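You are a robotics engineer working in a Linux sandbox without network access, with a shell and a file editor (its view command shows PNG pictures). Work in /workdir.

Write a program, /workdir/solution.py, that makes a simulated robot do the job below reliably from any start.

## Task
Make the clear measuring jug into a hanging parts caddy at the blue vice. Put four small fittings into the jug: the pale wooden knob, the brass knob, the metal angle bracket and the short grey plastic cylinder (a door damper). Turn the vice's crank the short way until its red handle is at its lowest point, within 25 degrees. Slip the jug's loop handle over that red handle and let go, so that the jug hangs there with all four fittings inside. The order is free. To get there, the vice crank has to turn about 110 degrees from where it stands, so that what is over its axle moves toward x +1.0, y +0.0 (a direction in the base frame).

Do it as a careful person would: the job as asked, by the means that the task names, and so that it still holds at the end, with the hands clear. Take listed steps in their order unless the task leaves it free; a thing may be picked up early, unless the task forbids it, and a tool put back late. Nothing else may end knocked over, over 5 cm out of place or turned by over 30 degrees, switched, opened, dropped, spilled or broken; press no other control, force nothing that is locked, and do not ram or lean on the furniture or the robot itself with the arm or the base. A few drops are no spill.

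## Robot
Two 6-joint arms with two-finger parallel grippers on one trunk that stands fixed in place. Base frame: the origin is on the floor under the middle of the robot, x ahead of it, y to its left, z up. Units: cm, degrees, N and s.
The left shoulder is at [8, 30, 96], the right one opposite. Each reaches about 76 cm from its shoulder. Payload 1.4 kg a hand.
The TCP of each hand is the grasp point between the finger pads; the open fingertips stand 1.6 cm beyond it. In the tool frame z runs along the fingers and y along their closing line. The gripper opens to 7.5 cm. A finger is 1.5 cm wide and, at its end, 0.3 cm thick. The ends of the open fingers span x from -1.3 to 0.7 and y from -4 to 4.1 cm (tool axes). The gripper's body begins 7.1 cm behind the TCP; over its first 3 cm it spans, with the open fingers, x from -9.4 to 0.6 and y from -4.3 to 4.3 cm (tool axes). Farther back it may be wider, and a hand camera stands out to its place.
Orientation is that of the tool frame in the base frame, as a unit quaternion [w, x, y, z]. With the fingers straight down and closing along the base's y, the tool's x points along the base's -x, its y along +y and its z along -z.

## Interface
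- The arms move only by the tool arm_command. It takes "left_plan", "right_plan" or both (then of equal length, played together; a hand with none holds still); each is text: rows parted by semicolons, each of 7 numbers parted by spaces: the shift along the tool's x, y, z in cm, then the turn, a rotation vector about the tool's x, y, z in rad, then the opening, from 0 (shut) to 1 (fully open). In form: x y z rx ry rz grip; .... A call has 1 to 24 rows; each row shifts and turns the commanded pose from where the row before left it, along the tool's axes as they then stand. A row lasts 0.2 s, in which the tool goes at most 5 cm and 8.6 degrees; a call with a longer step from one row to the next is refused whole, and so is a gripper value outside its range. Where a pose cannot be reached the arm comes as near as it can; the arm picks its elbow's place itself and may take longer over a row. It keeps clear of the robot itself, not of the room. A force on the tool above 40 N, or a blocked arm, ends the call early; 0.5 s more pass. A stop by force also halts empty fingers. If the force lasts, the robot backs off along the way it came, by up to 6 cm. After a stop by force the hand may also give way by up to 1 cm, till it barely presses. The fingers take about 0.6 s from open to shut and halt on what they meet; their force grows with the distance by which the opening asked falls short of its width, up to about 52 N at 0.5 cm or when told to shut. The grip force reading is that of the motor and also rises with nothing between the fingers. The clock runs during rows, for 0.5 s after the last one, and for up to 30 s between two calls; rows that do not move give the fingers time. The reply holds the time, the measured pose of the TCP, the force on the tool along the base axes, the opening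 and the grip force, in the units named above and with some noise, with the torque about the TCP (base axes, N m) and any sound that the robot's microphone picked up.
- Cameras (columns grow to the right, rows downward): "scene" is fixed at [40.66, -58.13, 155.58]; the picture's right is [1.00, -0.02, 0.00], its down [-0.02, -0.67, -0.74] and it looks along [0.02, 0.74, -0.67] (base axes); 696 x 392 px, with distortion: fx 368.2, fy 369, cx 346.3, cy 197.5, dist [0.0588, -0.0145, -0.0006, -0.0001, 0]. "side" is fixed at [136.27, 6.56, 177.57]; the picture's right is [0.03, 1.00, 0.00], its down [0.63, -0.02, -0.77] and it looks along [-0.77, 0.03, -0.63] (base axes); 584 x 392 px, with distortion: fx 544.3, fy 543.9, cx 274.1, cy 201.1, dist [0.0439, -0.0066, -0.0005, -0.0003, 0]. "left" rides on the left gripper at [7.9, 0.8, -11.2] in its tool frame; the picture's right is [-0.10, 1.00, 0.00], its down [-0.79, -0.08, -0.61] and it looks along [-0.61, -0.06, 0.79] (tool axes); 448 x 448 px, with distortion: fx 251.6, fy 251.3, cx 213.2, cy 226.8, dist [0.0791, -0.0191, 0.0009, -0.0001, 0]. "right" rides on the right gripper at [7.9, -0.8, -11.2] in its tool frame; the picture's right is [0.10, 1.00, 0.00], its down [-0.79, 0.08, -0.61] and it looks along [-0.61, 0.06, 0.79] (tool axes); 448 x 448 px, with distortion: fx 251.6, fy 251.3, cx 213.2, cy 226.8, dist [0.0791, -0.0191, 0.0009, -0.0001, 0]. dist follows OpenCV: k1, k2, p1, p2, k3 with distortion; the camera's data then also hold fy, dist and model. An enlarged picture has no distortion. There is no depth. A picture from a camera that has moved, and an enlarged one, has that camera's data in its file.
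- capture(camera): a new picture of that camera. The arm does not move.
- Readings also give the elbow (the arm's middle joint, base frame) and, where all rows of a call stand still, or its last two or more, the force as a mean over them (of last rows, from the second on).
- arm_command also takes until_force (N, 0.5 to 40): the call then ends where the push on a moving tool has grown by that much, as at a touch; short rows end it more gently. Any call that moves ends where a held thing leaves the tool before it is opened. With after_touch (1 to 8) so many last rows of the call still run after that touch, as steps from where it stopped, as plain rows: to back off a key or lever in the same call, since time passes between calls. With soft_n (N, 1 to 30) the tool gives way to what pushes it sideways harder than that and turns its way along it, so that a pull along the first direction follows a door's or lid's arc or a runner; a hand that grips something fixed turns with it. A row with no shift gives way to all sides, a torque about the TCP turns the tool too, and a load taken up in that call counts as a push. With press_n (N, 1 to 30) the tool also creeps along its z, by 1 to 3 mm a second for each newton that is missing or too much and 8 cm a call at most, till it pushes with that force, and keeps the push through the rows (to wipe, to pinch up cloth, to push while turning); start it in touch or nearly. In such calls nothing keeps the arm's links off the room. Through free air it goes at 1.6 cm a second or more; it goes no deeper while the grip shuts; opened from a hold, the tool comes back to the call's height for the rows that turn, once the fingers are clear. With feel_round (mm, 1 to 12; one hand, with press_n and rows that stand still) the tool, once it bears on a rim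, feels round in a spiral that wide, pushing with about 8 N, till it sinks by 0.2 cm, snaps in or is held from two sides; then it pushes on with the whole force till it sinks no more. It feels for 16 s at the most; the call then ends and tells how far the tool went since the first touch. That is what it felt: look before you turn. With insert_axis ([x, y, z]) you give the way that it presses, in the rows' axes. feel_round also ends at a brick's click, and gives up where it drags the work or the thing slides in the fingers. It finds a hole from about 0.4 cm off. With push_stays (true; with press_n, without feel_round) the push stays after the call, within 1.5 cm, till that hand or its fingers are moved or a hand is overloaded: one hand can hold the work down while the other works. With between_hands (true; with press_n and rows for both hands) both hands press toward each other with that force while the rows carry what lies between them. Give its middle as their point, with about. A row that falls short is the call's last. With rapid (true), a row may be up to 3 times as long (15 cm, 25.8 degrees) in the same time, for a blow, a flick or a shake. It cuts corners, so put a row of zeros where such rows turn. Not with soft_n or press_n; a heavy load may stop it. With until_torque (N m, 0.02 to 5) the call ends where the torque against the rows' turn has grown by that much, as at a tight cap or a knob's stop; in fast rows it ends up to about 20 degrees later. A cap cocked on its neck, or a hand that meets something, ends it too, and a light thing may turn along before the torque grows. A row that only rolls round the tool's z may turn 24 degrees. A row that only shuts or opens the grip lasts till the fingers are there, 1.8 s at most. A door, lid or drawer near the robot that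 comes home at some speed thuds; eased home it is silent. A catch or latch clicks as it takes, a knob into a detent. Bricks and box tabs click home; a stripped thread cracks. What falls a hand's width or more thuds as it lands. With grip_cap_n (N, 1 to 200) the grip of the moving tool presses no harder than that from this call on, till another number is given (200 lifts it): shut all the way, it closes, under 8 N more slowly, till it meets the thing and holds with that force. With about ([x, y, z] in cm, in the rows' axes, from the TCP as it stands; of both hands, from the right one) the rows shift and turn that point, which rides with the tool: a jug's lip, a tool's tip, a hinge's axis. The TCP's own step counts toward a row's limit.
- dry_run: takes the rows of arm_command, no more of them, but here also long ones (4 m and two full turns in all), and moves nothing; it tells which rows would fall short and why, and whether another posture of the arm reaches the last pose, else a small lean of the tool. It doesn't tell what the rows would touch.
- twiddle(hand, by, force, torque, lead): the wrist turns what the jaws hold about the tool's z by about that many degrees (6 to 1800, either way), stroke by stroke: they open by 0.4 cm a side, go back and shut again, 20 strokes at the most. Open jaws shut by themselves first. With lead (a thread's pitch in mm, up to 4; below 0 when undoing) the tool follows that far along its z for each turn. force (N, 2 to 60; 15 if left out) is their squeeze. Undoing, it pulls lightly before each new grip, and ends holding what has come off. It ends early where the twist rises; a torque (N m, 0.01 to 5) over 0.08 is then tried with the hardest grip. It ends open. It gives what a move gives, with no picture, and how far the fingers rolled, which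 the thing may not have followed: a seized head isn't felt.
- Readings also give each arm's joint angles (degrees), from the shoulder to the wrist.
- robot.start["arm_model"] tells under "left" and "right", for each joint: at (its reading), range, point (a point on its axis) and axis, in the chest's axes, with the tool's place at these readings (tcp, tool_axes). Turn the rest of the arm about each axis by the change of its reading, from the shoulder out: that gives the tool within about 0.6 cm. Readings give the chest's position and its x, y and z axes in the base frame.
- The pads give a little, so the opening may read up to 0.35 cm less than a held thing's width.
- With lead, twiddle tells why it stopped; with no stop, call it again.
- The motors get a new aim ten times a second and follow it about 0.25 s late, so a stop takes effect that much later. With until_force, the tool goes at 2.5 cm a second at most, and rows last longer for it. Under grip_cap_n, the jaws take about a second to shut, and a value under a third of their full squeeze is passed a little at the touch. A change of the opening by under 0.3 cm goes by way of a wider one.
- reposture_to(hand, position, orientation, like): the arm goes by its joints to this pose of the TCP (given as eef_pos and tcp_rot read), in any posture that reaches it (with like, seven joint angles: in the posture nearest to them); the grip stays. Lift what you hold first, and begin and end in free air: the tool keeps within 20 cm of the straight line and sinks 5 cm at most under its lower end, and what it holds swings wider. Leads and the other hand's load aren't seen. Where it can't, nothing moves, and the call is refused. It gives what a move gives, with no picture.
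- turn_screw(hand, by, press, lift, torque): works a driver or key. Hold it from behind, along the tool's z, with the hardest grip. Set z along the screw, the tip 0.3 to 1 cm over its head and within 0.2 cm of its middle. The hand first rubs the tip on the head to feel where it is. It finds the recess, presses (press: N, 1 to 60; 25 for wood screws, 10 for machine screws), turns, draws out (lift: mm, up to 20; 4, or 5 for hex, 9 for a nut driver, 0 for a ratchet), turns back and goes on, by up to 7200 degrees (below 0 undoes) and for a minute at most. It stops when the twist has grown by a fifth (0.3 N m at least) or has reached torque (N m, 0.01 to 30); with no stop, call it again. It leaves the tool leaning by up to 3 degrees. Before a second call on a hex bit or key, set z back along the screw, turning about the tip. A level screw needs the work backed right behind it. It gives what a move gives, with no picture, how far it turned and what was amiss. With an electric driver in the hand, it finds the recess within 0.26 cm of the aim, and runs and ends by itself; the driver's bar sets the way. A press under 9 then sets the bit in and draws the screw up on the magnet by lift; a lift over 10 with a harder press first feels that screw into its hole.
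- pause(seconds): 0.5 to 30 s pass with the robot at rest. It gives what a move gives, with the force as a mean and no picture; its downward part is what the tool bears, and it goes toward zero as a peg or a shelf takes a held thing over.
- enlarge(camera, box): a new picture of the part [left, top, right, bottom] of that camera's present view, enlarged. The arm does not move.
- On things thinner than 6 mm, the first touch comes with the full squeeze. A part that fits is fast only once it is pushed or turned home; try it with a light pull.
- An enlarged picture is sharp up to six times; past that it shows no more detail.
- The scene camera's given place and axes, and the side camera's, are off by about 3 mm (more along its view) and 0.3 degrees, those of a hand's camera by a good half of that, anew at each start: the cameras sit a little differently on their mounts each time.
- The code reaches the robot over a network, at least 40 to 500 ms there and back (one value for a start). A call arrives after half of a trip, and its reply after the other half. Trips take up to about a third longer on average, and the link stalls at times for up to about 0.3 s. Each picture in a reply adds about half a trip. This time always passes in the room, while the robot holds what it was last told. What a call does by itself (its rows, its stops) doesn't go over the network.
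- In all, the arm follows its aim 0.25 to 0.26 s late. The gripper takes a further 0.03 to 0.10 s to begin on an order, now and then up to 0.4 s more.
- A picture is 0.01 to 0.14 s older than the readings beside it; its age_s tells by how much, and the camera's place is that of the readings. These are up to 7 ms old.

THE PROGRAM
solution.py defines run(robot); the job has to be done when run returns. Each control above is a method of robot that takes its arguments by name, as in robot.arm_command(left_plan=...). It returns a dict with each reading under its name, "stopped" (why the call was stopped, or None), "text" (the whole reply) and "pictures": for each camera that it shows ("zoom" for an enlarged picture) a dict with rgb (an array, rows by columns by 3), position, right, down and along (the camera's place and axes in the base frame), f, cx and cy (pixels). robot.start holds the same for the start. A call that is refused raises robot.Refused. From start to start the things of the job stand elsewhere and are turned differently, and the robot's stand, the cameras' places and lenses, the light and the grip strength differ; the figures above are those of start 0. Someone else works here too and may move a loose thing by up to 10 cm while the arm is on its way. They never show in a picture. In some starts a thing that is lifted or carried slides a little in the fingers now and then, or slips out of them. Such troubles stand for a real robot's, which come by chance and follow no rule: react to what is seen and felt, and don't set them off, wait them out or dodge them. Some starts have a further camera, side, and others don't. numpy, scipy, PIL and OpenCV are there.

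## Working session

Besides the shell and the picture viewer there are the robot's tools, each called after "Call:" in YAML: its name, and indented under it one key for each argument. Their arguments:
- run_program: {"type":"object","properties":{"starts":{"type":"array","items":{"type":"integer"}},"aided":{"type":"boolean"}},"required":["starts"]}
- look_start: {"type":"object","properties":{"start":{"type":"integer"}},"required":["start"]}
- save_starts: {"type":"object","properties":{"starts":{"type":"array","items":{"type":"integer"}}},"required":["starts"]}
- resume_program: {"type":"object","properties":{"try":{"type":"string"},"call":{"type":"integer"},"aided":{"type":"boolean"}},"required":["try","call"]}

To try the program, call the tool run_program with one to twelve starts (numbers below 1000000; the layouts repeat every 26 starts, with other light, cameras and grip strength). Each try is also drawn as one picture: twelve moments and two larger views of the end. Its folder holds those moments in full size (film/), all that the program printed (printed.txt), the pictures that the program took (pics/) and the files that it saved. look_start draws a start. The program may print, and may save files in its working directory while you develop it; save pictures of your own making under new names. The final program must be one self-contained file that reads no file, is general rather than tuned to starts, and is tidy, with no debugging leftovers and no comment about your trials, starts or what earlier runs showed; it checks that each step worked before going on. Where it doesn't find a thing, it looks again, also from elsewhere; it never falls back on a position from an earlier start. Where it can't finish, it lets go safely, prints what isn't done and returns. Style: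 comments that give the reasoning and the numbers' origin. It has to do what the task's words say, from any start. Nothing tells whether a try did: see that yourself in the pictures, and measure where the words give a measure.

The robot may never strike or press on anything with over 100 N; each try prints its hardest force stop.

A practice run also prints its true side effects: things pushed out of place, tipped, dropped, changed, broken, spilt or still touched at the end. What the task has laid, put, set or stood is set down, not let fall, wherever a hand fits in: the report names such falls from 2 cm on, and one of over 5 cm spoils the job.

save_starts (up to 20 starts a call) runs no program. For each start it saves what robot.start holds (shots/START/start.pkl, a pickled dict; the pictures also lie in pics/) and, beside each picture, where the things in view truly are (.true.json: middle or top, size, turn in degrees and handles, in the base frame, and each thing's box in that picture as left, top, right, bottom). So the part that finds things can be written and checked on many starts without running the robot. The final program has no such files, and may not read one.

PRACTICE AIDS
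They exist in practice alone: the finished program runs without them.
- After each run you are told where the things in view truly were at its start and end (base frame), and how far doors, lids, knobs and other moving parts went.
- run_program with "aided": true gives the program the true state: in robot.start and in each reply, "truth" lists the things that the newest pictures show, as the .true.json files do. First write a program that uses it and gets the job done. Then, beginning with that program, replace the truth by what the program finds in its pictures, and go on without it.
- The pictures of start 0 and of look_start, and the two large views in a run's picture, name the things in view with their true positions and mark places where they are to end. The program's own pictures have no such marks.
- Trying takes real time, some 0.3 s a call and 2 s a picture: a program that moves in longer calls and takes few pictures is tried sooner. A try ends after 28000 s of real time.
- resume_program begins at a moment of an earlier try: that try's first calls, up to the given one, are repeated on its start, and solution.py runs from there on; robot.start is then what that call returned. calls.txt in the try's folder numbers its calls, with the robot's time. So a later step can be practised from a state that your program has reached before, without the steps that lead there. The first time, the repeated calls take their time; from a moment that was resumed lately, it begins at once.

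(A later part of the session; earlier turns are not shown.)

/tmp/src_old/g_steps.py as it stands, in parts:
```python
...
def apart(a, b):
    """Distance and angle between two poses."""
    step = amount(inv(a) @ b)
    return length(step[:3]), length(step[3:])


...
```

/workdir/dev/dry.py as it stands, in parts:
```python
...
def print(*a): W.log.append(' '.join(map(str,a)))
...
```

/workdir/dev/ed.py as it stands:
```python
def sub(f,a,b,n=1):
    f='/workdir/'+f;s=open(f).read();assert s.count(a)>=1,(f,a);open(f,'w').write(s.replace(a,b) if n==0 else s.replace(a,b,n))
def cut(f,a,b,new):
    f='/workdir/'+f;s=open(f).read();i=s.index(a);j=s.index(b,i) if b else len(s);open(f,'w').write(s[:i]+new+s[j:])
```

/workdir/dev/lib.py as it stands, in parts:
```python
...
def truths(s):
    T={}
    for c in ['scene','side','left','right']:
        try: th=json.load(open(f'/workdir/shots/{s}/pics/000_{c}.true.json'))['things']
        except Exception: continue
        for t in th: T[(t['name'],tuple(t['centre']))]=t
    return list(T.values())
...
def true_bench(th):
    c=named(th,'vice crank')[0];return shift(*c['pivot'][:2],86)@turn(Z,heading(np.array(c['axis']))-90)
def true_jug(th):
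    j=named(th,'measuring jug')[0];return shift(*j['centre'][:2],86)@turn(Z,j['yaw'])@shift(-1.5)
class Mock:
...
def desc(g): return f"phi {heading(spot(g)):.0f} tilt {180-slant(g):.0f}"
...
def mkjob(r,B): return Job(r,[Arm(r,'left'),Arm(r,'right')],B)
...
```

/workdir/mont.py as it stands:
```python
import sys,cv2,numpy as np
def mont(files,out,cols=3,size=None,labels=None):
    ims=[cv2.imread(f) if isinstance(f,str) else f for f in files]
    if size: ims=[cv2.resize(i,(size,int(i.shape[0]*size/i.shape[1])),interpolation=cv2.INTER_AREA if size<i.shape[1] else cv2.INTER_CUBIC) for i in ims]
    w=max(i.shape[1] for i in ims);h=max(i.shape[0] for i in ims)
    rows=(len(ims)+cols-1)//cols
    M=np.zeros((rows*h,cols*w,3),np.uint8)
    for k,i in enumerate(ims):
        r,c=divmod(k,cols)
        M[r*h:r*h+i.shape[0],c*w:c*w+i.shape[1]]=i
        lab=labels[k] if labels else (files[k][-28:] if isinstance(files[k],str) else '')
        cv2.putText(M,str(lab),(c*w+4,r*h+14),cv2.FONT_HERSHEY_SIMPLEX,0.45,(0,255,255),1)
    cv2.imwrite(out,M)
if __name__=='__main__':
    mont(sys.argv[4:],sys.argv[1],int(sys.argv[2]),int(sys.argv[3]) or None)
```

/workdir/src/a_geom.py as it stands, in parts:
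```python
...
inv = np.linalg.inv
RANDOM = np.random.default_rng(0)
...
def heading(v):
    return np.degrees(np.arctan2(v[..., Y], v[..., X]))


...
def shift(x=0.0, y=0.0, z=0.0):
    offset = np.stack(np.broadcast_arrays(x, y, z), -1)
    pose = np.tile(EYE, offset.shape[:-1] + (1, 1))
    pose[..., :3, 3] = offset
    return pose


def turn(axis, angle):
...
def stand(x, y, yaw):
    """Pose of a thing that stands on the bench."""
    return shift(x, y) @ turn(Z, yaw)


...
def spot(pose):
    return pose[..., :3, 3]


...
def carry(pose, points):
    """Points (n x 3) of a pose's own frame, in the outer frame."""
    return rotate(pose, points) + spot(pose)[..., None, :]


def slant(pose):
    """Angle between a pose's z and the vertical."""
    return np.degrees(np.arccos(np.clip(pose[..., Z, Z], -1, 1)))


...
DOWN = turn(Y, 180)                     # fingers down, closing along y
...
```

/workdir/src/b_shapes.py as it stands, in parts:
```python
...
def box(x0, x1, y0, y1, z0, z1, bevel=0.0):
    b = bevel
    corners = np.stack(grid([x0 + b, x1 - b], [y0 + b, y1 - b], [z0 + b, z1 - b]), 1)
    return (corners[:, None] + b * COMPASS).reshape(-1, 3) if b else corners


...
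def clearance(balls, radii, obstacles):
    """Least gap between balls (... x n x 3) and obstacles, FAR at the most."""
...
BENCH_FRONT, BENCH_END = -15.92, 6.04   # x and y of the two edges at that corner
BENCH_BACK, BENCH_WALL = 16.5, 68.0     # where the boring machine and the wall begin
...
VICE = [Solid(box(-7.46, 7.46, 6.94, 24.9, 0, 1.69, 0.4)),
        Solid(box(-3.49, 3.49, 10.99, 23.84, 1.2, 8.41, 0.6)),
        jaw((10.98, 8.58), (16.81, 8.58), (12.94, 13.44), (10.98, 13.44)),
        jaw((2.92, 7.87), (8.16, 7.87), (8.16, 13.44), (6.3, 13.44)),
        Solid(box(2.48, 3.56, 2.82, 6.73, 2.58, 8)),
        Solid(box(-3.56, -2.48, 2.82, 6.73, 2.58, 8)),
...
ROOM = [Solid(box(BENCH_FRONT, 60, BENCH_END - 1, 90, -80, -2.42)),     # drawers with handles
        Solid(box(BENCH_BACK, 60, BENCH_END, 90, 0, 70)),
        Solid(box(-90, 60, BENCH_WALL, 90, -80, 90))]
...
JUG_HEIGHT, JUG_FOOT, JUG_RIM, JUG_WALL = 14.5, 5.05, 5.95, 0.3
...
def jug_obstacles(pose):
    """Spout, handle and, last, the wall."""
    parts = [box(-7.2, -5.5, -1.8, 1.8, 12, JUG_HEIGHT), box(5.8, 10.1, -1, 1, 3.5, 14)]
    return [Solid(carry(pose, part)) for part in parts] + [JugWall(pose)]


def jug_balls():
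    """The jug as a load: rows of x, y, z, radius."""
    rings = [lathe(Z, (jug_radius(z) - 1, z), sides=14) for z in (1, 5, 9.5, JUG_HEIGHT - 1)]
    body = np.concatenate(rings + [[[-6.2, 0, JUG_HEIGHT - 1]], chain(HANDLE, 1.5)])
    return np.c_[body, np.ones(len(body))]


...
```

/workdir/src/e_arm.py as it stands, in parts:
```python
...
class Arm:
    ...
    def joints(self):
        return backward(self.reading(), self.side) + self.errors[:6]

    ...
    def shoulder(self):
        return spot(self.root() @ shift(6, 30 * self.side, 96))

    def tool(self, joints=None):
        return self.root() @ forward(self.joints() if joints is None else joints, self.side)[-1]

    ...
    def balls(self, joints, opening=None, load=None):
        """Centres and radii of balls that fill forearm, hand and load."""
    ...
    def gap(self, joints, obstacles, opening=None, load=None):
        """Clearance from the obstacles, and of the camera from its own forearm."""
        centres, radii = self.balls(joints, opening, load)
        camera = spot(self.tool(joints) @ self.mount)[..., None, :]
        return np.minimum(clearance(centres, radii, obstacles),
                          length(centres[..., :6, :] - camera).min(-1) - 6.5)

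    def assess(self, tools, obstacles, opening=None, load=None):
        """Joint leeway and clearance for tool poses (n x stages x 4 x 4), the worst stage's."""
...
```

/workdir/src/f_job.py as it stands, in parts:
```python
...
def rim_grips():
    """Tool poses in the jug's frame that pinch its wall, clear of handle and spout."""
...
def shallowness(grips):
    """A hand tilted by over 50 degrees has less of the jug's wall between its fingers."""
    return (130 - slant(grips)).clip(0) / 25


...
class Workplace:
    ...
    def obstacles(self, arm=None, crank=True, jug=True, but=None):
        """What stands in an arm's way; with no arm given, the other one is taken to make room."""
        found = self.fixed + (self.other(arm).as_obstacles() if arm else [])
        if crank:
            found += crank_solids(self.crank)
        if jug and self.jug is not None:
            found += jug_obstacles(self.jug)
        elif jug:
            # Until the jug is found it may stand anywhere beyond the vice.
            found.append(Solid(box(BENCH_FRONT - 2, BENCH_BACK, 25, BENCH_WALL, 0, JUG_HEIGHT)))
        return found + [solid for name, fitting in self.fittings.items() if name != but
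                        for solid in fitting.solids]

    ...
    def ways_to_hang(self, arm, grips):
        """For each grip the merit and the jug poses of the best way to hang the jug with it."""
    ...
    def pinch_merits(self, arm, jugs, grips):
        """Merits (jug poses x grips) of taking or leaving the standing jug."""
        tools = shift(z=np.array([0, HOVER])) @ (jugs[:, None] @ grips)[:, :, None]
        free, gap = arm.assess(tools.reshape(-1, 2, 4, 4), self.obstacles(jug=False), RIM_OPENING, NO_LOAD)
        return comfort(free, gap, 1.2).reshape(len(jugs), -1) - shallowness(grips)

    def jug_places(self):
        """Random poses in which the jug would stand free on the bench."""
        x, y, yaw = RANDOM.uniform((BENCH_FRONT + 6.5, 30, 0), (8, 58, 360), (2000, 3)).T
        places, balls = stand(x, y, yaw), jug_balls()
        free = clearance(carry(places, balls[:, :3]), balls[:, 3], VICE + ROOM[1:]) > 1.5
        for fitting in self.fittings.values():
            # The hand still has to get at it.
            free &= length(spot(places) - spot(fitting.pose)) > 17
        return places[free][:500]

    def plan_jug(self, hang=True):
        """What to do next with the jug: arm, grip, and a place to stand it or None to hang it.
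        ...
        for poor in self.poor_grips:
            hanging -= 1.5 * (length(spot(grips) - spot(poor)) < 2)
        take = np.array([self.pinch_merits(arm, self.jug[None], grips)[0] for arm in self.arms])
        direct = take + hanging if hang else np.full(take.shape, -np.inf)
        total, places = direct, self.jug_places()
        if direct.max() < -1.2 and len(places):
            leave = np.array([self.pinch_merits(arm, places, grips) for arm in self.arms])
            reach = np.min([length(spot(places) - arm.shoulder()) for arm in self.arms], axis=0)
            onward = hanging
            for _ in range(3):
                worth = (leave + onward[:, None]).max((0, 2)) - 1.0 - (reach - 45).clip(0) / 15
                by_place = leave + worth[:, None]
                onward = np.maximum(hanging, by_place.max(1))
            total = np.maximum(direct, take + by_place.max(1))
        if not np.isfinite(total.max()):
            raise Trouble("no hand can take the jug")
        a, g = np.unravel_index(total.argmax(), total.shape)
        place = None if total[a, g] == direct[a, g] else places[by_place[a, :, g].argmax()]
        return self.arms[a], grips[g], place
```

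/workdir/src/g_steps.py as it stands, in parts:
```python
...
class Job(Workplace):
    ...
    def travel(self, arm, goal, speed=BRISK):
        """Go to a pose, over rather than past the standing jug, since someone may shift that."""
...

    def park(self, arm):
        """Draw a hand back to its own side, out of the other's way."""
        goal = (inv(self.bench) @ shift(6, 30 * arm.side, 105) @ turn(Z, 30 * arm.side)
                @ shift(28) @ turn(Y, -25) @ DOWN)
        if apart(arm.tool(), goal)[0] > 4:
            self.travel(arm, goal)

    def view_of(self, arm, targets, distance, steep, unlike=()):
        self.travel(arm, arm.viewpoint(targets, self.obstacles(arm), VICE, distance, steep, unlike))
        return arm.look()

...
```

```bash
cd /workdir && cat dev/dry.py dev/par.sh dev/ed.py; cat dev/lib.py; nproc; cat summ.py
```

```text
"""Kinematic rehearsal: true perception, ideal arms. usage: dry.py mode seeds..."""
exec(open('/workdir/dev/lib.py').read())
import traceback
class W: pass
def check(arm,q):
    obs=W.J.fixed+crank_solids(W.crank)[:-1]+W.J.other(arm).as_obstacles()
    g=arm.gap(q,[o for o in obs if o is not BENCH_TOP],load=arm.load if arm.mass else NO_LOAD).min()
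    if g<0.2: W.log.append(f'GAP {g:.1f} {arm.name} {spot(arm.tool(q[-1])).round()}')
    if W.holder is None or W.held!='jug':
        g=arm.gap(q,jug_obstacles(W.jug),opening=max(arm.opening,1.2),load=NO_LOAD).min()
        if g<0.2 and not W.J.hung: W.log.append(f'JUGGAP {g:.1f} {arm.name} {spot(arm.tool(q[-1])).round()}')
def setq(arm,q):
    P=forward(q-arm.errors[:6],arm.side)[-1];x,y,z,w=Rotation.from_matrix(P[:3,:3]).as_quat()
    arm.reply=dict(arm.reply,**{arm.name+'_eef_pos':spot(P),arm.name+'_tcp_rot':[w,x,y,z]});arm.command=P
    if W.holder is arm and W.held=='jug': W.jug=arm.tool()@W.rel
def follow(arm,path,speed):
    fine=np.concatenate([np.linspace(a,b,int(np.abs(b-a).max()/2)+2) for a,b in zip(path,path[1:])])
    check(arm,fine);setq(arm,path[-1]);W.moves+=1
def nudge(arm,goal):
    if leeway(arm.solve(goal))<-2: raise Trouble('cannot reach (nudge)')
    setq(arm,arm.solve(goal));return 0
def grip(arm,o):
    arm.opening=o;w=o
    if o==0:
        t=spot(arm.tool());near=[n for n,f in W.fit.items() if length((spot(f.pose)-t)[:2])<4 and t[2]<6]
        if abs(length((t-spot(W.jug))[:2])-5.7)<1 and 11<t[2]<15: W.holder,W.held,W.rel,w=arm,'jug',inv(arm.tool())@W.jug,.5;W.twisted=False
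        elif near: n=min(near,key=lambda n:length(spot(W.fit[n].pose)-t));W.holder,W.held,w=arm,W.fit.pop(n),W.width
    elif W.holder is arm:
        if W.held=='jug':
            if W.jug[2,3]>-1.5: W.jug=stand(*spot(W.jug)[:2],heading(W.jug[:3,0]))
            else: W.log.append(f'hung tilt {slant(W.jug):.0f}')
        elif arm.tool()[2,3]<6: W.fit[W.held.name]=W.held
        W.holder=None
    arm.reply=dict(arm.reply,**{arm.name+'_opening':w})
class V: calibrated=True
def look(arm):
    v=V();v.eye=spot(arm.tool()@arm.mount);arm.calibrated=True;return v
Arm.follow,Arm.nudge,Arm.grip,Arm.look,Arm.weigh=follow,nudge,grip,look,lambda a:0
def crank_angle(v,near=None):
    if W.J.crank==180: W.crank=180+W.rng.normal(0,4)
    return W.crank
def locate_jug(v): return W.jug,True
def relocate_jug(v,b): return W.jug
def locate_fittings(v,wanted,*a): return {n:f for n,f in W.fit.items() if n in wanted}
def fit_fitting(v,rest,m,r): return min(W.fit.values(),key=lambda f:length(spot(f.pose)-m)).pose,1
def watch(J,arm,b,p):
    if J.hung: return b
    if not W.twisted: W.twisted=True;W.rel=motion(W.rng.normal(0,[.2,.2,.2,3,5,3]))@W.rel;W.jug=arm.tool()@W.rel
    return W.jug
Job.watch=watch
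_f=Job.fetch
def fetch(J,arm,name,tool,opening,width): W.width=width;return _f(J,arm,name,tool,opening,width)
Job.fetch=fetch
_p=Job.plan_jug
def plan(J,hang=True):
    r=_p(J,hang);W.log.append(f"{r[0].name[0]}{heading(spot(r[1])):.0f}/{180-slant(r[1]):.0f}"+('' if r[2] is None else f">{spot(r[2])[:2].round()}"));return r
Job.plan_jug=plan
_print=print
def print(*a): W.log.append(' '.join(map(str,a)))
def trial(k,mode):
    W.rng=rng=np.random.default_rng(k);th=truths(k%26);B=true_bench(th);r=Mock(k%26);r.pause=lambda **k:0
    W.log,W.moves,W.holder,W.crank=[],0,None,70
    W.J=J=mkjob(r,B);W.jug=inv(B)@true_jug(th);W.fit=true_fittings(th,B)
    for a in J.arms: a.errors[:6]=rng.normal(0,1.5,6)
    if 'j' in mode:
        for _ in range(999):
            a=rng.uniform(0,6.3);d=rng.uniform(3,10);P=shift(d*np.cos(a),d*np.sin(a))@W.jug@turn(Z,rng.uniform(-30,30));b=jug_balls()
            if P[0,3]>BENCH_FRONT+6 and clearance(carry(P,b[:,:3]),b[:,3],VICE+ROOM[1:]+[s for f in W.fit.values() for s in f.solids])>1: W.jug=P;break
    if 'f' in mode:
        n=list(W.fit)[rng.integers(4)];f=W.fit.pop(n)
        for _ in range(999):
            a=rng.uniform(0,6.3);d=rng.uniform(3,10);P=shift(d*np.cos(a),d*np.sin(a))@f.pose@turn(Z,rng.uniform(-30,30));b=f.rest.balls
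            if P[0,3]>BENCH_FRONT+2 and P[1,3]>BENCH_END+2 and clearance(carry(P,b[:,:3]),b[:,3],VICE+jug_obstacles(W.jug)+[s for g in W.fit.values() for s in g.solids])>.5 and length(spot(P)-spot(W.jug))>6: break
        W.fit[n]=Fitting(n,f.rest,P);W.log.append(f'{n} at {spot(P)[:2].round(1)} {heading(P[:3,0]):.0f}')
    t=time.time()
    if 'h' in mode: W.fit={};J.crank=W.crank=180+rng.normal(0,4);J.turned=True;J.filled=set(RESTS)
    try:
        if 'h' in mode: J.attempt(J.hang_jug,5);J.attempt(J.withdraw,3)
        elif 'o' in mode: J.crank=W.crank=180;J.attempt(J.fill,3);J.turned=J.seen_hanging=True
        else: J.work()
    except Exception: W.log.append(traceback.format_exc())
    _print(k,'OK ' if not J.left_undone() else 'FAIL',W.moves,'%.0fs'%(time.time()-t),' | '.join(W.log),flush=True)
if __name__=='__main__':
    for k in sys.argv[2:]: trial(int(k),sys.argv[1])
#!/bin/sh
# par.sh script mode first last
export OMP_NUM_THREADS=1 OPENBLAS_NUM_THREADS=1
python3 $1 $2 $(seq $3 2 $4) > /tmp/pa 2>&1 &
python3 $1 $2 $(seq $(($3+1)) 2 $4) > /tmp/pb 2>&1
wait; sort -n -s /tmp/pa /tmp/pb
def sub(f,a,b,n=1):
    f='/workdir/'+f;s=open(f).read();assert s.count(a)>=1,(f,a);open(f,'w').write(s.replace(a,b) if n==0 else s.replace(a,b,n))
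def cut(f,a,b,new):
    f='/workdir/'+f;s=open(f).read();i=s.index(a);j=s.index(b,i) if b else len(s);open(f,'w').write(s[:i]+new+s[j:])
import glob,pickle,json,sys,time,os
sys.path.insert(0,'/workdir')
exec(''.join(open(f).read() for f in sorted(glob.glob('/workdir/src/[a-y]*.py'))))
from mont import mont
np.set_printoptions(precision=2,suppress=True,linewidth=170)
def truths(s):
    T={}
    for c in ['scene','side','left','right']:
        try: th=json.load(open(f'/workdir/shots/{s}/pics/000_{c}.true.json'))['things']
        except Exception: continue
        for t in th: T[(t['name'],tuple(t['centre']))]=t
    return list(T.values())
def named(th,n): return [t for t in th if t['name']==n]
def true_bench(th):
    c=named(th,'vice crank')[0];return shift(*c['pivot'][:2],86)@turn(Z,heading(np.array(c['axis']))-90)
def true_jug(th):
    j=named(th,'measuring jug')[0];return shift(*j['centre'][:2],86)@turn(Z,j['yaw'])@shift(-1.5)
class Mock:
    def __init__(s,k): s.start=pickle.load(open(f'/workdir/shots/{k}/start.pkl','rb'))
def load(d): return pickle.load(open(f'/workdir/runs/{d}/log.pkl','rb'))
def tagged(L,tag): return [L[i+1]['r']['pictures']['zoom'] for i,l in enumerate(L) if l['call']=='mark' and l['tag']==tag]
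def looks(L): return [(L[i-1]['r']['pictures']['zoom'],l,L[i-1]['r'].get('truth')) for i,l in enumerate(L) if l['call']=='mark' and l['tag']=='look']
def bgr(p,g=.7,k=1): return cv2.resize((255*(p['rgb'][:,:,::-1]/255.)**g).astype(np.uint8),None,fx=k,fy=k,interpolation=cv2.INTER_CUBIC)
def dots(im,view,P,col=(0,255,0),k=1):
    for x,y in (view.pixels(P)+.5)*k-.5:
        if abs(x)<5000 and abs(y)<5000: cv2.circle(im,(int(round(x)),int(round(y))),1 if k>1.5 else 0,col,-1)
    return im
def undist(p):
    K=np.array([[p['f'],0,p['cx']],[0,p['fy'],p['cy']],[0,0,1]]);N=K.copy();N[1,1]=p['f']
    return dict(p,rgb=cv2.undistort(p['rgb'],K,p['dist'],None,N))
def true_fittings(th,B,names=None):
    out={};kn=['first knob','second knob']
    for t in th:
        n={'door damper':'damper','angle bracket':'bracket'}.get(t['name']) or (kn.pop(0) if t['name']=='door knob' else None)
        if n: out[n]=Fitting(n,RESTS[n][0],inv(B)@shift(*t['centre'][:2],86)@turn(Z,t['yaw']))
    return out
def desc(g): return f"phi {heading(spot(g)):.0f} tilt {180-slant(g):.0f}"
def view_of_look(k):
    p,m,_=k;v=View(p,m['camera']);v.calibrated=m['quality']>=0.6
    tool=m['tool'];v.free[v.cover([carry(tool,part) for part in hand_parts(m['width'])],5)]=0;v.pic=p
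    return v
def crop(v,P,r,size=330,g=.8):
    c=v.pixels(P);h=r*v.scale(P);k=size/(2*h);M=np.array([[k,0,(h-c[0])*k],[0,k,(h-c[1])*k]])
    im=cv2.warpAffine(bgr(v.pic,g),M,(size,size),flags=cv2.INTER_CUBIC)
    def draw(Q,col=(0,255,0)):
        for x,y in v.pixels(Q)*k+M[:,2]:
            if abs(x)<5000 and abs(y)<5000: cv2.circle(im,(int(round(x)),int(round(y))),1,col,-1)
    return im,draw
def tours():
    out=[]
    for o in pickle.load(open('/workdir/dev/tours.pkl','rb')):
        v=view_of_look((o['p'],dict(camera=o['camera'],quality=1,tool=o['tool'],width=7.5),None));v.d=o['d'];v.things=o['things'];out.append(v)
    return out
def unpack(L,b):
    l=L[b['i']];p=l['r']['pictures']['zoom'];v=View(p,b['camera'].copy());v.pic=p;v.calibrated=b['calibrated']
    v.free=np.unpackbits(b['free'])[:v.free.size].reshape(v.free.shape);return v
def marks(L,tag): return [l for l in L if l['call']=='mark' and l['tag']==tag]
def mkjob(r,B): return Job(r,[Arm(r,'left'),Arm(r,'right')],B)
class Still:
    def __init__(s,start): s.start=start
def restore(d,t):
    """Job as it stood at robot time t of a logged run."""
    L=load(d);J=mkjob(Still(L[0]['r']),marks(L,'bench')[0]['bench'])
    for l in L:
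        if l['call']=='mark':
            if l['t']>t: break
            if l['tag']=='look': a=J.arms[l['arm']=='right'];a.errors=l['errors'];a.calibrated=True
            if l['tag'] in('locate_jug','relocate_jug') and l['result'] is not None: J.jug=l['result'][0] if l['tag']=='locate_jug' else l['result']
            if l['tag']=='crank_angle' and l['result'] is not None: J.crank=l['result']
        elif l['call']=='arm_command' and l['r']['t']<=t:
            for a in J.arms: a.reply=l['r'];a.command=a.reading();a.opening=max(a.width(),0)
    return J
def grip_of(phi,tilt):
    return [g for g in rim_grips() if abs(heading(spot(g))-phi)<1.5 and abs(180-slant(g)-tilt)<2]
2
import pickle,json,sys,glob,numpy as np
for s in range(40):
    d=pickle.load(open(f'shots/{s}/start.pkl','rb'))
    T={}
    for c in ['scene','side','left','right']:
        try:
            th=json.load(open(f'shots/{s}/pics/000_{c}.true.json'))['things']
        except Exception as e: continue
        for t in th:
            T[(t['name'],tuple(t['centre']))]=t
    print('---',s,list(d['pictures']),'L',d['left_eef_pos'],'R',d['right_eef_pos'],'chest',d['chest position'], 'scene',d['pictures']['scene']['position'],round(d['pictures']['scene']['f']))
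    if s<28:
      print('   ',' | '.join(f"{t['name'].split()[-1]} {t['centre']} {t.get('yaw',t.get('now'))}"+(f" sz{t['size']}" if s<3 and 'size' in t else '')+(f" h{t['handles']}" if 'handles' in t else '')+(f" piv{t['pivot']} ax{t['axis']}" if 'pivot' in t else '') for t in sorted(T.values(),key=lambda t:t['name'])))
```

```bash
cd /workdir && cat > /tmp/a.py <<'E'
exec(open('/workdir/dev/lib.py').read())
for k in range(26):
    th=truths(k);B=true_bench(th);J=mkjob(Mock(k),B);out=[]
    for arm in J.arms:
        goals=inv(B)@shift(6,30*arm.side,105)@turn(Z,arm.side*np.array([30,15,0]))@shift(28)@turn(Y,-25)@DOWN
        out+=[spot(goals[0]).round(),arm.assess(goals[:,None],J.fixed)[1].round(1)]
    print(k,spot(B).round(),round(heading(B[:3,0])),*out,J.filler.name)
E
python3 /tmp/a.py
```

```text
0 [56. -7. 86.] 0 [-26.  51.  19.] [5. 5. 5.] [-26. -37.  19.] [5. 5. 5.] left
1 [61. -2. 86.] 0 [-31.  46.  19.] [5. 5. 5.] [-31. -42.  19.] [5. 5. 5.] left
2 [61. -2. 86.] 0 [-31.  46.  19.] [5. 5. 5.] [-31. -42.  19.] [5. 5. 5.] left
3 [56. -7. 86.] 0 [-26.  51.  19.] [5. 5. 5.] [-26. -37.  19.] [5. 5. 5.] left
4 [51. 28. 86.] 0 [-21.  16.  19.] [5. 5. 5.] [-21. -72.  19.] [5. 5. 5.] left
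5 [61. -2. 86.] 0 [-31.  46.  19.] [5. 5. 5.] [-31. -42.  19.] [5. 5. 5.] left
6 [51. 28. 86.] 0 [-21.  16.  19.] [5. 5. 5.] [-21. -72.  19.] [5. 5. 5.] left
7 [56. -7. 86.] 0 [-26.  51.  19.] [5. 5. 5.] [-26. -37.  19.] [5. 5. 5.] left
8 [ 61. -22.  86.] 0 [-31.  66.  19.] [-6.9  0.8  5. ] [-31. -22.  19.] [5. 5. 5.] left
9 [56. -7. 86.] 0 [-26.  51.  19.] [5. 5. 5.] [-26. -37.  19.] [5. 5. 5.] left
10 [61. -2. 86.] 0 [-31.  46.  19.] [5. 5. 5.] [-31. -42.  19.] [5. 5. 5.] left
11 [ 61. -12.  86.] 0 [-31.  56.  19.] [3.1 5.  5. ] [-31. -32.  19.] [5. 5. 5.] left
12 [61. -2. 86.] 0 [-31.  46.  19.] [5. 5. 5.] [-31. -42.  19.] [5. 5. 5.] left
13 [46. 38. 86.] 0 [-16.   6.  19.] [5. 5. 5.] [-16. -82.  19.] [5. 5. 5.] left
14 [61. -2. 86.] 0 [-31.  46.  19.] [5. 5. 5.] [-31. -42.  19.] [5. 5. 5.] left
15 [ 61. -12.  86.] 0 [-31.  56.  19.] [3.1 5.  5. ] [-31. -32.  19.] [5. 5. 5.] left
16 [52. -6. 86.] -45 [-51.  20.  19.] [5. 5. 5.] [ 11. -43.  19.] [5. 5. 5.] left
17 [61. -2. 86.] 0 [-31.  46.  19.] [5. 5. 5.] [-31. -42.  19.] [5. 5. 5.] left
18 [56. -7. 86.] 0 [-26.  51.  19.] [5. 5. 5.] [-26. -37.  19.] [5. 5. 5.] left
19 [61. -2. 86.] 0 [-31.  46.  19.] [5. 5. 5.] [-31. -42.  19.] [5. 5. 5.] left
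20 [61. -2. 86.] 0 [-31.  46.  19.] [5. 5. 5.] [-31. -42.  19.] [5. 5. 5.] left
21 [61. -2. 86.] 0 [-31.  46.  19.] [5. 5. 5.] [-31. -42.  19.] [5. 5. 5.] left
22 [61. -2. 86.] 0 [-31.  46.  19.] [5. 5. 5.] [-31. -42.  19.] [5. 5. 5.] left
23 [61. -2. 86.] 0 [-31.  46.  19.] [5. 5. 5.] [-31. -42.  19.] [5. 5. 5.] left
24 [56. -7. 86.] 0 [-26.  51.  19.] [5. 5. 5.] [-26. -37.  19.] [5. 5. 5.] left
25 [61. -2. 86.] 0 [-31.  46.  19.] [5. 5. 5.] [-31. -42.  19.] [5. 5. 5.] left
```

```bash
cd /workdir && cat > /tmp/e.py <<'E'
exec(open('/workdir/dev/ed.py').read())
cut('src/g_steps.py','    def park(self, arm):','    def view_of(','''    def park(self, arm):
        """Draw a hand back to its own side, as far out of the other's way as the wall allows."""
        outward = turn(Z, arm.side * np.arange(30, -21, -10))
        goals = inv(self.bench) @ shift(6, 30 * arm.side, 105) @ outward @ shift(28) @ turn(Y, -25) @ DOWN
        goal = goals[arm.assess(goals[:, None], self.fixed)[1].clip(None, 4).argmax()]
        if apart(arm.tool(), goal)[0] > 4:
            self.travel(arm, goal)

''')
sub('src/f_job.py','box(BENCH_FRONT - 2, BENCH_BACK, 25,','box(BENCH_FRONT - 4, BENCH_BACK, 25,')
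E
python3 /tmp/e.py; cat > /tmp/a.py <<'E'
exec(open('/workdir/dev/lib.py').read())
for k in (16,):
    th=truths(k);B=true_bench(th);J=mkjob(Mock(k),B);J.jug=inv(B)@true_jug(th);J.crank=180
    print(spot(J.jug),heading(J.jug[:3,0]),[a.shoulder() for a in J.arms])
    grips=rim_grips()
    for arm in J.arms:
        h,poses=J.ways_to_hang(arm,grips);h2=h-2*shallowness(grips)-(np.abs(heading(spot(grips)))-90).clip(0)/150
        t=J.pinch_merits(arm,J.jug[None],grips)[0]
        print(arm.name,'hang')
        for i in np.argsort(-h2)[:12]: print('  ',desc(grips[i]),'%.2f %.2f take %.2f'%(h[i],h2[i],t[i]),'tilt %.0f'%slant(poses[i][0]))
        print(arm.name,'direct')
        for i in np.argsort(-h2-t)[:4]: print('  ',desc(grips[i]),'%.2f %.2f take %.2f'%(h[i],h2[i],t[i]),'tilt %.0f'%slant(poses[i][0]))
        print(arm.name,'take')
        for i in np.argsort(-t)[:6]: print('  ',desc(grips[i]),'%.2f'%t[i])
        places=J.jug_places();leave=J.pinch_merits(arm,places,grips)
        w=(leave+h2).max(1)
        for i in np.argsort(-w)[:5]: print('  place',spot(places[i]),heading(places[i][:3,0]).round(),w[i],desc(grips[(leave[i]+h2).argmax()]),(leave[i]+t).max())
    r=J.plan_jug();print(r[0].name,desc(r[1]),r[2])
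E
python3 /tmp/a.py
```

```text
[-7.27 38.75  0.  ] -11.000000000000007 [array([-57.98,  -7.35,  10.  ]), array([-15.56, -49.78,  10.  ])]
left hang
   phi -69 tilt 11 0.00 0.00 take -inf tilt 50
   phi -65 tilt 20 0.00 0.00 take -inf tilt 50
   phi -84 tilt 11 0.00 0.00 take -inf tilt 50
   phi -80 tilt 20 0.00 0.00 take -inf tilt 50
   phi -87 tilt 4 0.00 0.00 take -inf tilt 50
   phi -72 tilt 4 0.00 0.00 take -inf tilt 50
   phi -99 tilt 11 0.00 -0.06 take -inf tilt 50
   phi -102 tilt 4 0.00 -0.08 take -inf tilt 50
   phi -62 tilt 30 -0.14 -0.14 take -inf tilt 50
   phi -114 tilt 11 0.00 -0.16 take -inf tilt 50
   phi -117 tilt 4 0.00 -0.18 take -inf tilt 50
   phi -95 tilt 20 -0.20 -0.24 take -inf tilt 50
left direct
   phi 140 tilt 70 -2.57 -4.51 take -1.09 tilt 20
   phi -35 tilt 70 -4.13 -5.73 take -0.97 tilt 25
   phi -50 tilt 70 -4.66 -6.26 take -0.80 tilt 20
   phi 33 tilt 4 -inf -inf take -inf tilt 20
left take
   phi -50 tilt 70 -0.80
   phi -35 tilt 70 -0.97
   phi -65 tilt 70 -1.08
   phi 140 tilt 70 -1.09
   phi 47 tilt 40 -inf
   phi 33 tilt 4 -inf
  place [-9.18 33.13  0.  ] 58.0 -3.283377051184094 phi -128 tilt 60 -inf
  place [-4.96 32.03  0.  ] 6.0 -3.9402626384624244 phi 143 tilt 60 -1.6032039789345072
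  place [-8.51 36.24  0.  ] 30.0 -4.167545357863053 phi -98 tilt 60 -1.8837142368108846
  place [-9.   34.57  0.  ] -42.0 -4.256038489068162 phi -38 tilt 60 -1.6032039789345072
  place [-6.55 34.08  0.  ] 85.0 -5.095988008646632 phi 68 tilt 60 -inf
right hang
   phi -66 tilt 11 0.00 0.00 take -inf tilt 50
   phi -65 tilt 20 0.00 0.00 take -inf tilt 50
   phi -69 tilt 11 0.00 0.00 take -inf tilt 50
   phi -72 tilt 4 0.00 0.00 take -inf tilt 50
   phi -88 tilt 30 0.00 0.00 take -inf tilt 50
   phi -85 tilt 20 0.00 0.00 take -inf tilt 50
   phi -81 tilt 11 0.00 0.00 take -inf tilt 50
   phi -78 tilt 4 0.00 0.00 take -inf tilt 50
   phi -63 tilt 4 0.00 0.00 take -inf tilt 50
   phi -80 tilt 20 0.00 0.00 take -inf tilt 50
   phi -84 tilt 11 0.00 0.00 take -inf tilt 50
   phi -87 tilt 4 0.00 0.00 take -inf tilt 50
right direct
   phi 33 tilt 4 -inf -inf take -inf tilt 20
   phi 36 tilt 11 -2.87 -2.87 take -inf tilt 40
   phi 40 tilt 20 -1.41 -1.41 take -inf tilt 45
   phi 43 tilt 30 -0.97 -0.97 take -inf tilt 50
right take
   phi 33 tilt 4 -inf
   phi 36 tilt 11 -inf
   phi 40 tilt 20 -inf
   phi 43 tilt 30 -inf
   phi 47 tilt 40 -inf
   phi 50 tilt 50 -inf
  place [ 1.9  53.16  0.  ] 24.0 -inf phi 33 tilt 4 -inf
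  place [-6.76 55.59  0.  ] -27.0 -inf phi 33 tilt 4 -inf
  place [-3.05 47.02  0.  ] 21.0 -inf phi 33 tilt 4 -inf
  place [ 0.68 33.53  0.  ] 175.0 -inf phi 33 tilt 4 -inf
  place [-8.79 51.36  0.  ] 139.0 -inf phi 33 tilt 4 -inf
left phi 140 tilt 70 None
```

```bash
cd /workdir && cat > /tmp/a.py <<'E'
exec(open('/workdir/dev/lib.py').read())
for k in (16,):
    th=truths(k);B=true_bench(th);J=mkjob(Mock(k),B);J.jug=inv(B)@true_jug(th);J.crank=180
    grips=rim_grips();arm=J.arms[0]
    h,poses=J.ways_to_hang(arm,grips);h2=h-2*shallowness(grips)-(np.abs(heading(spot(grips)))-90).clip(0)/150
    t=J.pinch_merits(arm,J.jug[None],grips)[0]
    for x,y in ((-9.4,31.4),(-10.5,31),(-11.2,30.5),(-12,30)):
        yaw=np.arange(0,360,10);places=stand(x,y,yaw);balls=jug_balls()
        c=clearance(carry(places, balls[:, :3]), balls[:, 3], VICE + ROOM[1:])
        leave=J.pinch_merits(arm,places,grips);w=(leave+h2).max(1);w[c<1.2]=-np.inf;print(x,y,c.max())
        for i in np.argsort(-w)[:7]: print('  place',yaw[i],'%.2f'%w[i],desc(grips[(leave[i]+h2).argmax()]),'from now %.2f'%(leave[i]+t).max(),desc(grips[(leave[i]+t).argmax()]))
E
python3 /tmp/a.py; grep -v "look\|nudge" runs/012_start16/trace.txt | tail -50
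```

```text
-9.4 31.4 1.9645881652832031
  place 340 -1.94 phi -55 tilt 50 from now -1.60 phi -50 tilt 70
  place 60 -2.18 phi -130 tilt 50 from now -inf phi 33 tilt 4
  place 40 -2.32 phi -115 tilt 50 from now -1.88 phi -65 tilt 70
  place 20 -2.33 phi 130 tilt 50 from now -1.60 phi -50 tilt 70
  place 10 -2.34 phi -85 tilt 50 from now -1.60 phi -50 tilt 70
  place 0 -2.35 phi -70 tilt 50 from now -1.60 phi -50 tilt 70
  place 70 -2.41 phi -145 tilt 50 from now -inf phi 33 tilt 4
-10.5 31 2.0421314239501953
  place 340 -1.38 phi -55 tilt 50 from now -1.60 phi -50 tilt 70
  place 350 -1.38 phi -55 tilt 50 from now -1.60 phi -50 tilt 70
  place 330 -1.47 phi -55 tilt 50 from now -1.60 phi -50 tilt 70
  place 60 -1.60 phi -130 tilt 50 from now -inf phi 33 tilt 4
  place 50 -1.60 phi -130 tilt 50 from now -1.93 phi -65 tilt 70
  place 70 -1.68 phi -130 tilt 50 from now -inf phi 33 tilt 4
  place 10 -1.70 phi 145 tilt 50 from now -1.60 phi -50 tilt 70
-11.2 30.5 2.0010948181152344
  place 0 -1.38 phi -55 tilt 50 from now -1.60 phi -50 tilt 70
  place 350 -1.38 phi -55 tilt 50 from now -1.60 phi -50 tilt 70
  place 340 -1.38 phi -55 tilt 50 from now -1.60 phi -50 tilt 70
  place 60 -1.60 phi -130 tilt 50 from now -inf phi 33 tilt 4
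  place 70 -1.60 phi -130 tilt 50 from now -inf phi 33 tilt 4
  place 40 -1.60 phi -130 tilt 50 from now -1.82 phi -50 tilt 70
  place 50 -1.60 phi -130 tilt 50 from now -1.88 phi -65 tilt 70
-12 30 2.1008987426757812
  place 0 -1.38 phi -55 tilt 50 from now -1.60 phi -50 tilt 70
  place 350 -1.38 phi -55 tilt 50 from now -1.60 phi -50 tilt 70
  place 340 -1.38 phi -55 tilt 50 from now -1.60 phi -50 tilt 70
  place 10 -1.42 phi -55 tilt 50 from now -1.60 phi -50 tilt 70
  place 60 -1.60 phi -130 tilt 50 from now -2.58 phi -65 tilt 70
  place 70 -1.60 phi -130 tilt 50 from now -inf phi 33 tilt 4
  place 50 -1.60 phi -130 tilt 50 from now -1.88 phi -65 tilt 70
 70 took left 0.00 mass 0.02
 70 Trouble: the fingers missed the second knob
 70 STOP stopped in row 1 (left hand): the held thing left the tool; the commanded pose is now the measured one
 70 Trouble: the left arm stopped: stopped in row 1 (left hand): the held thing left the tool; the commanded pose is now the measured one
 74 fittings sec0 0.97 [-12.9  25.6]
 74 Trouble: no hand can take the jug
 81 close fit 0.87 [-0.02  0.02]
 89 took left 1.29 mass 0.01
 97 relocate_jug 0.69 [0.34 0.1 ] err [ 0.2 -0.4  0.   0.   0.   0.4]
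113 PUT IN second knob
119 close fit 0.88 [-0.07  0.06]
133 took left 1.23 mass 0.01
142 relocate_jug 0.74 [0.33 0.63] err [-0.1 -0.7  0.   0.   0.   0.7]
156 PUT IN first knob
162 close fit 0.85 [-0.   -0.12]
169 took left 0.14 mass -0.07
177 relocate_jug 0.64 [0.28 0.02] err [-0.  -0.4  0.   0.   0.   0.7]
187 PUT IN bracket
192 close fit 0.96 [0.02 0.05]
204 took left 1.48 mass -0.01
212 relocate_jug 0.74 [0.06 0.19] err [-0.  -0.5  0.   0.   0.   0.5]
232 PUT IN damper
238 fittings
243 fittings
243 plan left -50 70 [-7.8  32.73  0.  ]
254 relocate_jug 0.76 [0.28 0.34] err [-0.3 -0.3  0.   0.   0.   0.2]
270 took left 0.59 mass 0.30
272 brought 0.59 mass 0.26 [-0.09 -0.27 -0.5  -0.54  0.37  0.08]
286 set down [-7.8  32.73  0.  ]
292 locate_jug [ 0.93  1.   25.84 -3.96] True (array([-7.4, 33. ]), 2) err [ 0.1 -0.3  0.   0.   0.  -0.1]
292 plan left 143 60 None
299 relocate_jug 0.90 [0.15 0.24] err [-0.  -0.2  0.   0.   0.   0.1]
308 took left 0.45 mass 0.27
329 brought 0.28 mass 0.27 [-0.74  0.24 -0.55  0.23  1.06 -0.41]
334 crank 182.26 q 0.87 [-0.1  -0.04  0.13] 182.20
334 crank 181.91 q 0.78 [-0.08 -0.09  0.06] 182.20
334 crank 182.08 q 0.86 [-0.22  0.09  0.05] 182.20
334 track_jug 3 0.27 None 
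338 crank 182.27 q 0.91 [-0.04  0.08  0.  ] 182.20
338 crank 181.95 q 0.79 [-0.09 -0.08  0.06] 182.20
338 crank 182.07 q 0.86 [-0.22  0.09  0.05] 182.20
338 track_jug 3 0.35 [ 0.6  1.6 -0.4  0.4  1.3  1.7] err [ 0.  -1.   0.2 -2.7 -0.2 -6.5]
338 Trouble: the jug cannot be hung as it sits in the fingers
338 Trouble: the left arm has no free way
338 Trouble: the left arm has no free way
338 Trouble: the left arm has no free way
338 Trouble: the left arm has no free way
338 Trouble: the left arm has no free way
338 Not done: the jug does not hang on the crank.
real s 676
```

```bash
cd /workdir && cat > /tmp/e.py <<'E'
exec(open('/workdir/dev/ed.py').read())
sub('src/f_job.py','''        """Random poses in which the jug would stand free on the bench."""
        x, y, yaw = RANDOM.uniform((BENCH_FRONT + 6.5, 30, 0), (8, 58, 360), (2000, 3)).T
        places, balls = stand(x, y, yaw), jug_balls()
''','''        """Random poses in which the jug would stand free on the bench, most near its front."""
        back, along, yaw = RANDOM.uniform(0, 1, (3, 3000))
        places = stand(BENCH_FRONT + JUG_FOOT + 0.3 + 16 * back ** 3, 30 + 28 * along ** 2, 360 * yaw)
        balls = jug_balls()
''')
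sub('src/f_job.py','''            onward = hanging
            for _ in range(3):
                worth = (leave + onward[:, None]).max((0, 2)) - 1.0 - (reach - 45).clip(0) / 15
''','''            onward, cost = hanging, 1.0 + (reach - max(reach.min(), 45)).clip(0) / 15
            for _ in range(3):
                worth = (leave + onward[:, None]).max((0, 2)) - cost
''')
E
python3 /tmp/e.py; time dev/par.sh dev/dry.py h 0 25
```

```text
0 OK  32 8s l133/40>[-10.  31.] | l-137/30 | hung tilt 50
1 OK  18 4s l-130/50 | hung tilt 50
2 OK  19 5s l-103/40 | hung tilt 50
3 OK  31 8s l-152/40>[-10.  42.] | l-103/40 | hung tilt 50
4 OK  21 4s l-73/40 | hung tilt 30
5 OK  19 3s l-100/50 | hung tilt 45
6 OK  34 7s l50/50>[-11.  36.] | l-47/30 | hung tilt 50
7 OK  29 5s l-152/40>[-11.  47.] | l-103/40 | hung tilt 50
8 OK  34 6s JUGGAP -1.2 left [-19.  43.  15.] | l133/40>[-10.  33.] | r-55/50 | hung tilt 30
9 OK  30 7s l133/40>[-11.  43.] | l-137/30 | hung tilt 50
10 OK  31 8s l-58/40>[-11.  32.] | l-103/40 | hung tilt 50
11 OK  30 10s JUGGAP -0.9 left [-27.  43.  34.] | l125/50>[-11.  39.] | l-133/40 | hung tilt 40
12 OK  30 9s l-73/40>[-11.  32.] | l-118/40 | hung tilt 50
13 OK  34 8s l85/50>[-11.  31.] | l-62/30 | hung tilt 40
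14 OK  17 3s l-103/40 | hung tilt 50
15 OK  19 5s l-133/40 | hung tilt 35
16 OK  32 8s l-50/70>[-11.  31.] | l-55/50 | hung tilt 35
17 OK  17 3s l-100/50 | hung tilt 40
18 OK  30 8s l137/40>[-8. 42.] | l-137/30 | hung tilt 50
19 OK  18 3s l-100/50 | hung tilt 50
20 OK  19 5s l-118/40 | hung tilt 50
21 OK  30 7s l-50/50>[-10.  33.] | l-130/50 | hung tilt 40
22 OK  30 7s l-43/40>[-11.  35.] | l-103/40 | hung tilt 50
23 OK  29 6s l155/50>[-11.  31.] | l-103/40 | hung tilt 50
24 OK  23 10s Trouble: the left arm has no free way | Trouble: the left arm has no free way | Trouble: the left arm has no free way | l-130/50 | hung tilt 45
25 OK  19 3s l-100/50 | hung tilt 45
real	1m27.074s
user	2m23.704s
sys	0m11.729s
```

```bash
cd /workdir && cat > /tmp/a.py <<'E'
exec(open('/workdir/dev/lib.py').read())
for k in range(26):
    th=truths(k);B=true_bench(th);J=mkjob(Mock(k),B);out=[];jug=inv(B)@true_jug(th)
    for arm in J.arms:
        q=arm.joints()[None]
        out+=[spot(arm.tool()).round(),'%.1f %.1f %.1f'%(arm.gap(q,J.fixed)[0],arm.gap(q,J.obstacles()[-1:])[0],arm.gap(q,jug_obstacles(jug))[0])]
    print(k,*out,spot(jug).round(),round(heading(jug[:3,0])))
E
python3 /tmp/a.py
```

```text
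0 [-25.  37.   3.] 5.0 -4.4 5.0 [-16. -23.   2.] 5.0 5.0 5.0 [-2. 45.  0.] -50
1 [-21.  32.   3.] 4.0 -7.2 5.0 [-21. -28.   2.] 5.0 5.0 5.0 [-2. 49.  0.] 75
2 [-21.  32.   3.] 4.0 -7.1 2.8 [-22. -28.   2.] 5.0 5.0 5.0 [-2. 42.  0.] 26
3 [-16.  38.   2.] 0.8 -7.2 0.8 [-16. -23.   2.] 5.0 5.0 5.0 [ 2. 36.  0.] -115
4 [-32.  35.   3.] 5.0 2.6 5.0 [-11. -58.   2.] 5.0 5.0 5.0 [-8. 43.  0.] 22
5 [-21.  32.   3.] 4.1 -7.1 2.7 [-21. -28.   2.] 5.0 5.0 5.0 [ 3. 35.  0.] 15
6 [-32.  35.   3.] 5.0 2.6 5.0 [-11. -58.   2.] 5.0 5.0 5.0 [ 3. 39.  0.] -139
7 [-26.  37.   2.] 5.0 -4.2 2.9 [-16. -23.   2.] 5.0 5.0 5.0 [-3. 40.  0.] -123
8 [-21.  52.   3.] 4.0 -7.2 0.5 [-21.  -8.   2.] 5.0 5.0 5.0 [-5. 50.  0.] -71
9 [-25.  37.   2.] 5.0 -4.3 4.3 [-16. -23.   2.] 5.0 5.0 5.0 [-7. 48.  0.] -59
10 [-21.  32.   3.] 4.1 -7.2 4.5 [-21. -28.   2.] 5.0 5.0 5.0 [-3. 43.  0.] -73
11 [-21.  42.   3.] 4.1 -7.2 1.5 [-21. -18.   2.] 5.0 5.0 5.0 [-0. 40.  0.] 162
12 [-21.  32.   3.] 4.1 -7.2 2.4 [-21. -28.   2.] 5.0 5.0 5.0 [-1. 38.  0.] -64
13 [-15.  -8.   2.] 3.9 5.0 5.0 [ -6. -68.   2.] 5.0 5.0 5.0 [-9. 41.  0.] 107
14 [-21.  32.   4.] 4.9 -6.3 4.2 [-21. -28.   2.] 5.0 5.0 5.0 [-1. 41.  0.] -4
15 [-31.  42.   3.] 5.0 0.8 4.0 [-21. -18.   2.] 5.0 5.0 5.0 [-7. 47.  0.] 59
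16 [-34.  16.   3.] 5.0 3.4 5.0 [  8. -26.   2.] 5.0 5.0 5.0 [-7. 39.  0.] -11
17 [-21.  32.   2.] 4.0 -7.1 5.0 [-21. -28.   2.] 5.0 5.0 5.0 [ 4. 39.  0.] -3
18 [-25.  37.   3.] 5.0 -4.3 4.8 [-16. -23.   2.] 5.0 5.0 5.0 [-7. 49.  0.] 157
19 [-21.  32.   3.] 4.0 -7.1 2.5 [-21. -28.   2.] 5.0 5.0 5.0 [ 3. 31.  0.] -9
20 [-21.  32.   3.] 3.9 -7.1 5.0 [-21. -28.   2.] 5.0 5.0 5.0 [ 0. 45.  0.] 11
21 [-21.  32.   2.] 4.0 -7.1 3.9 [-21. -28.   2.] 5.0 5.0 5.0 [ 1. 43.  0.] -153
22 [-21.  32.   3.] 4.4 -7.1 4.3 [-21. -28.   2.] 5.0 5.0 5.0 [-1. 42.  0.] -85
23 [-21.  32.   3.] 3.9 -7.2 2.4 [-21. -28.   2.] 5.0 5.0 5.0 [-5. 42.  0.] 149
24 [-16.  37.   3.] 0.9 -7.2 1.3 [-16. -23.   2.] 5.0 5.0 5.0 [ 4. 36.  0.] 57
25 [-22.  32.   3.] 4.8 -6.9 3.8 [-21. -28.   2.] 5.0 5.0 5.0 [ 4. 32.  0.] -10
```

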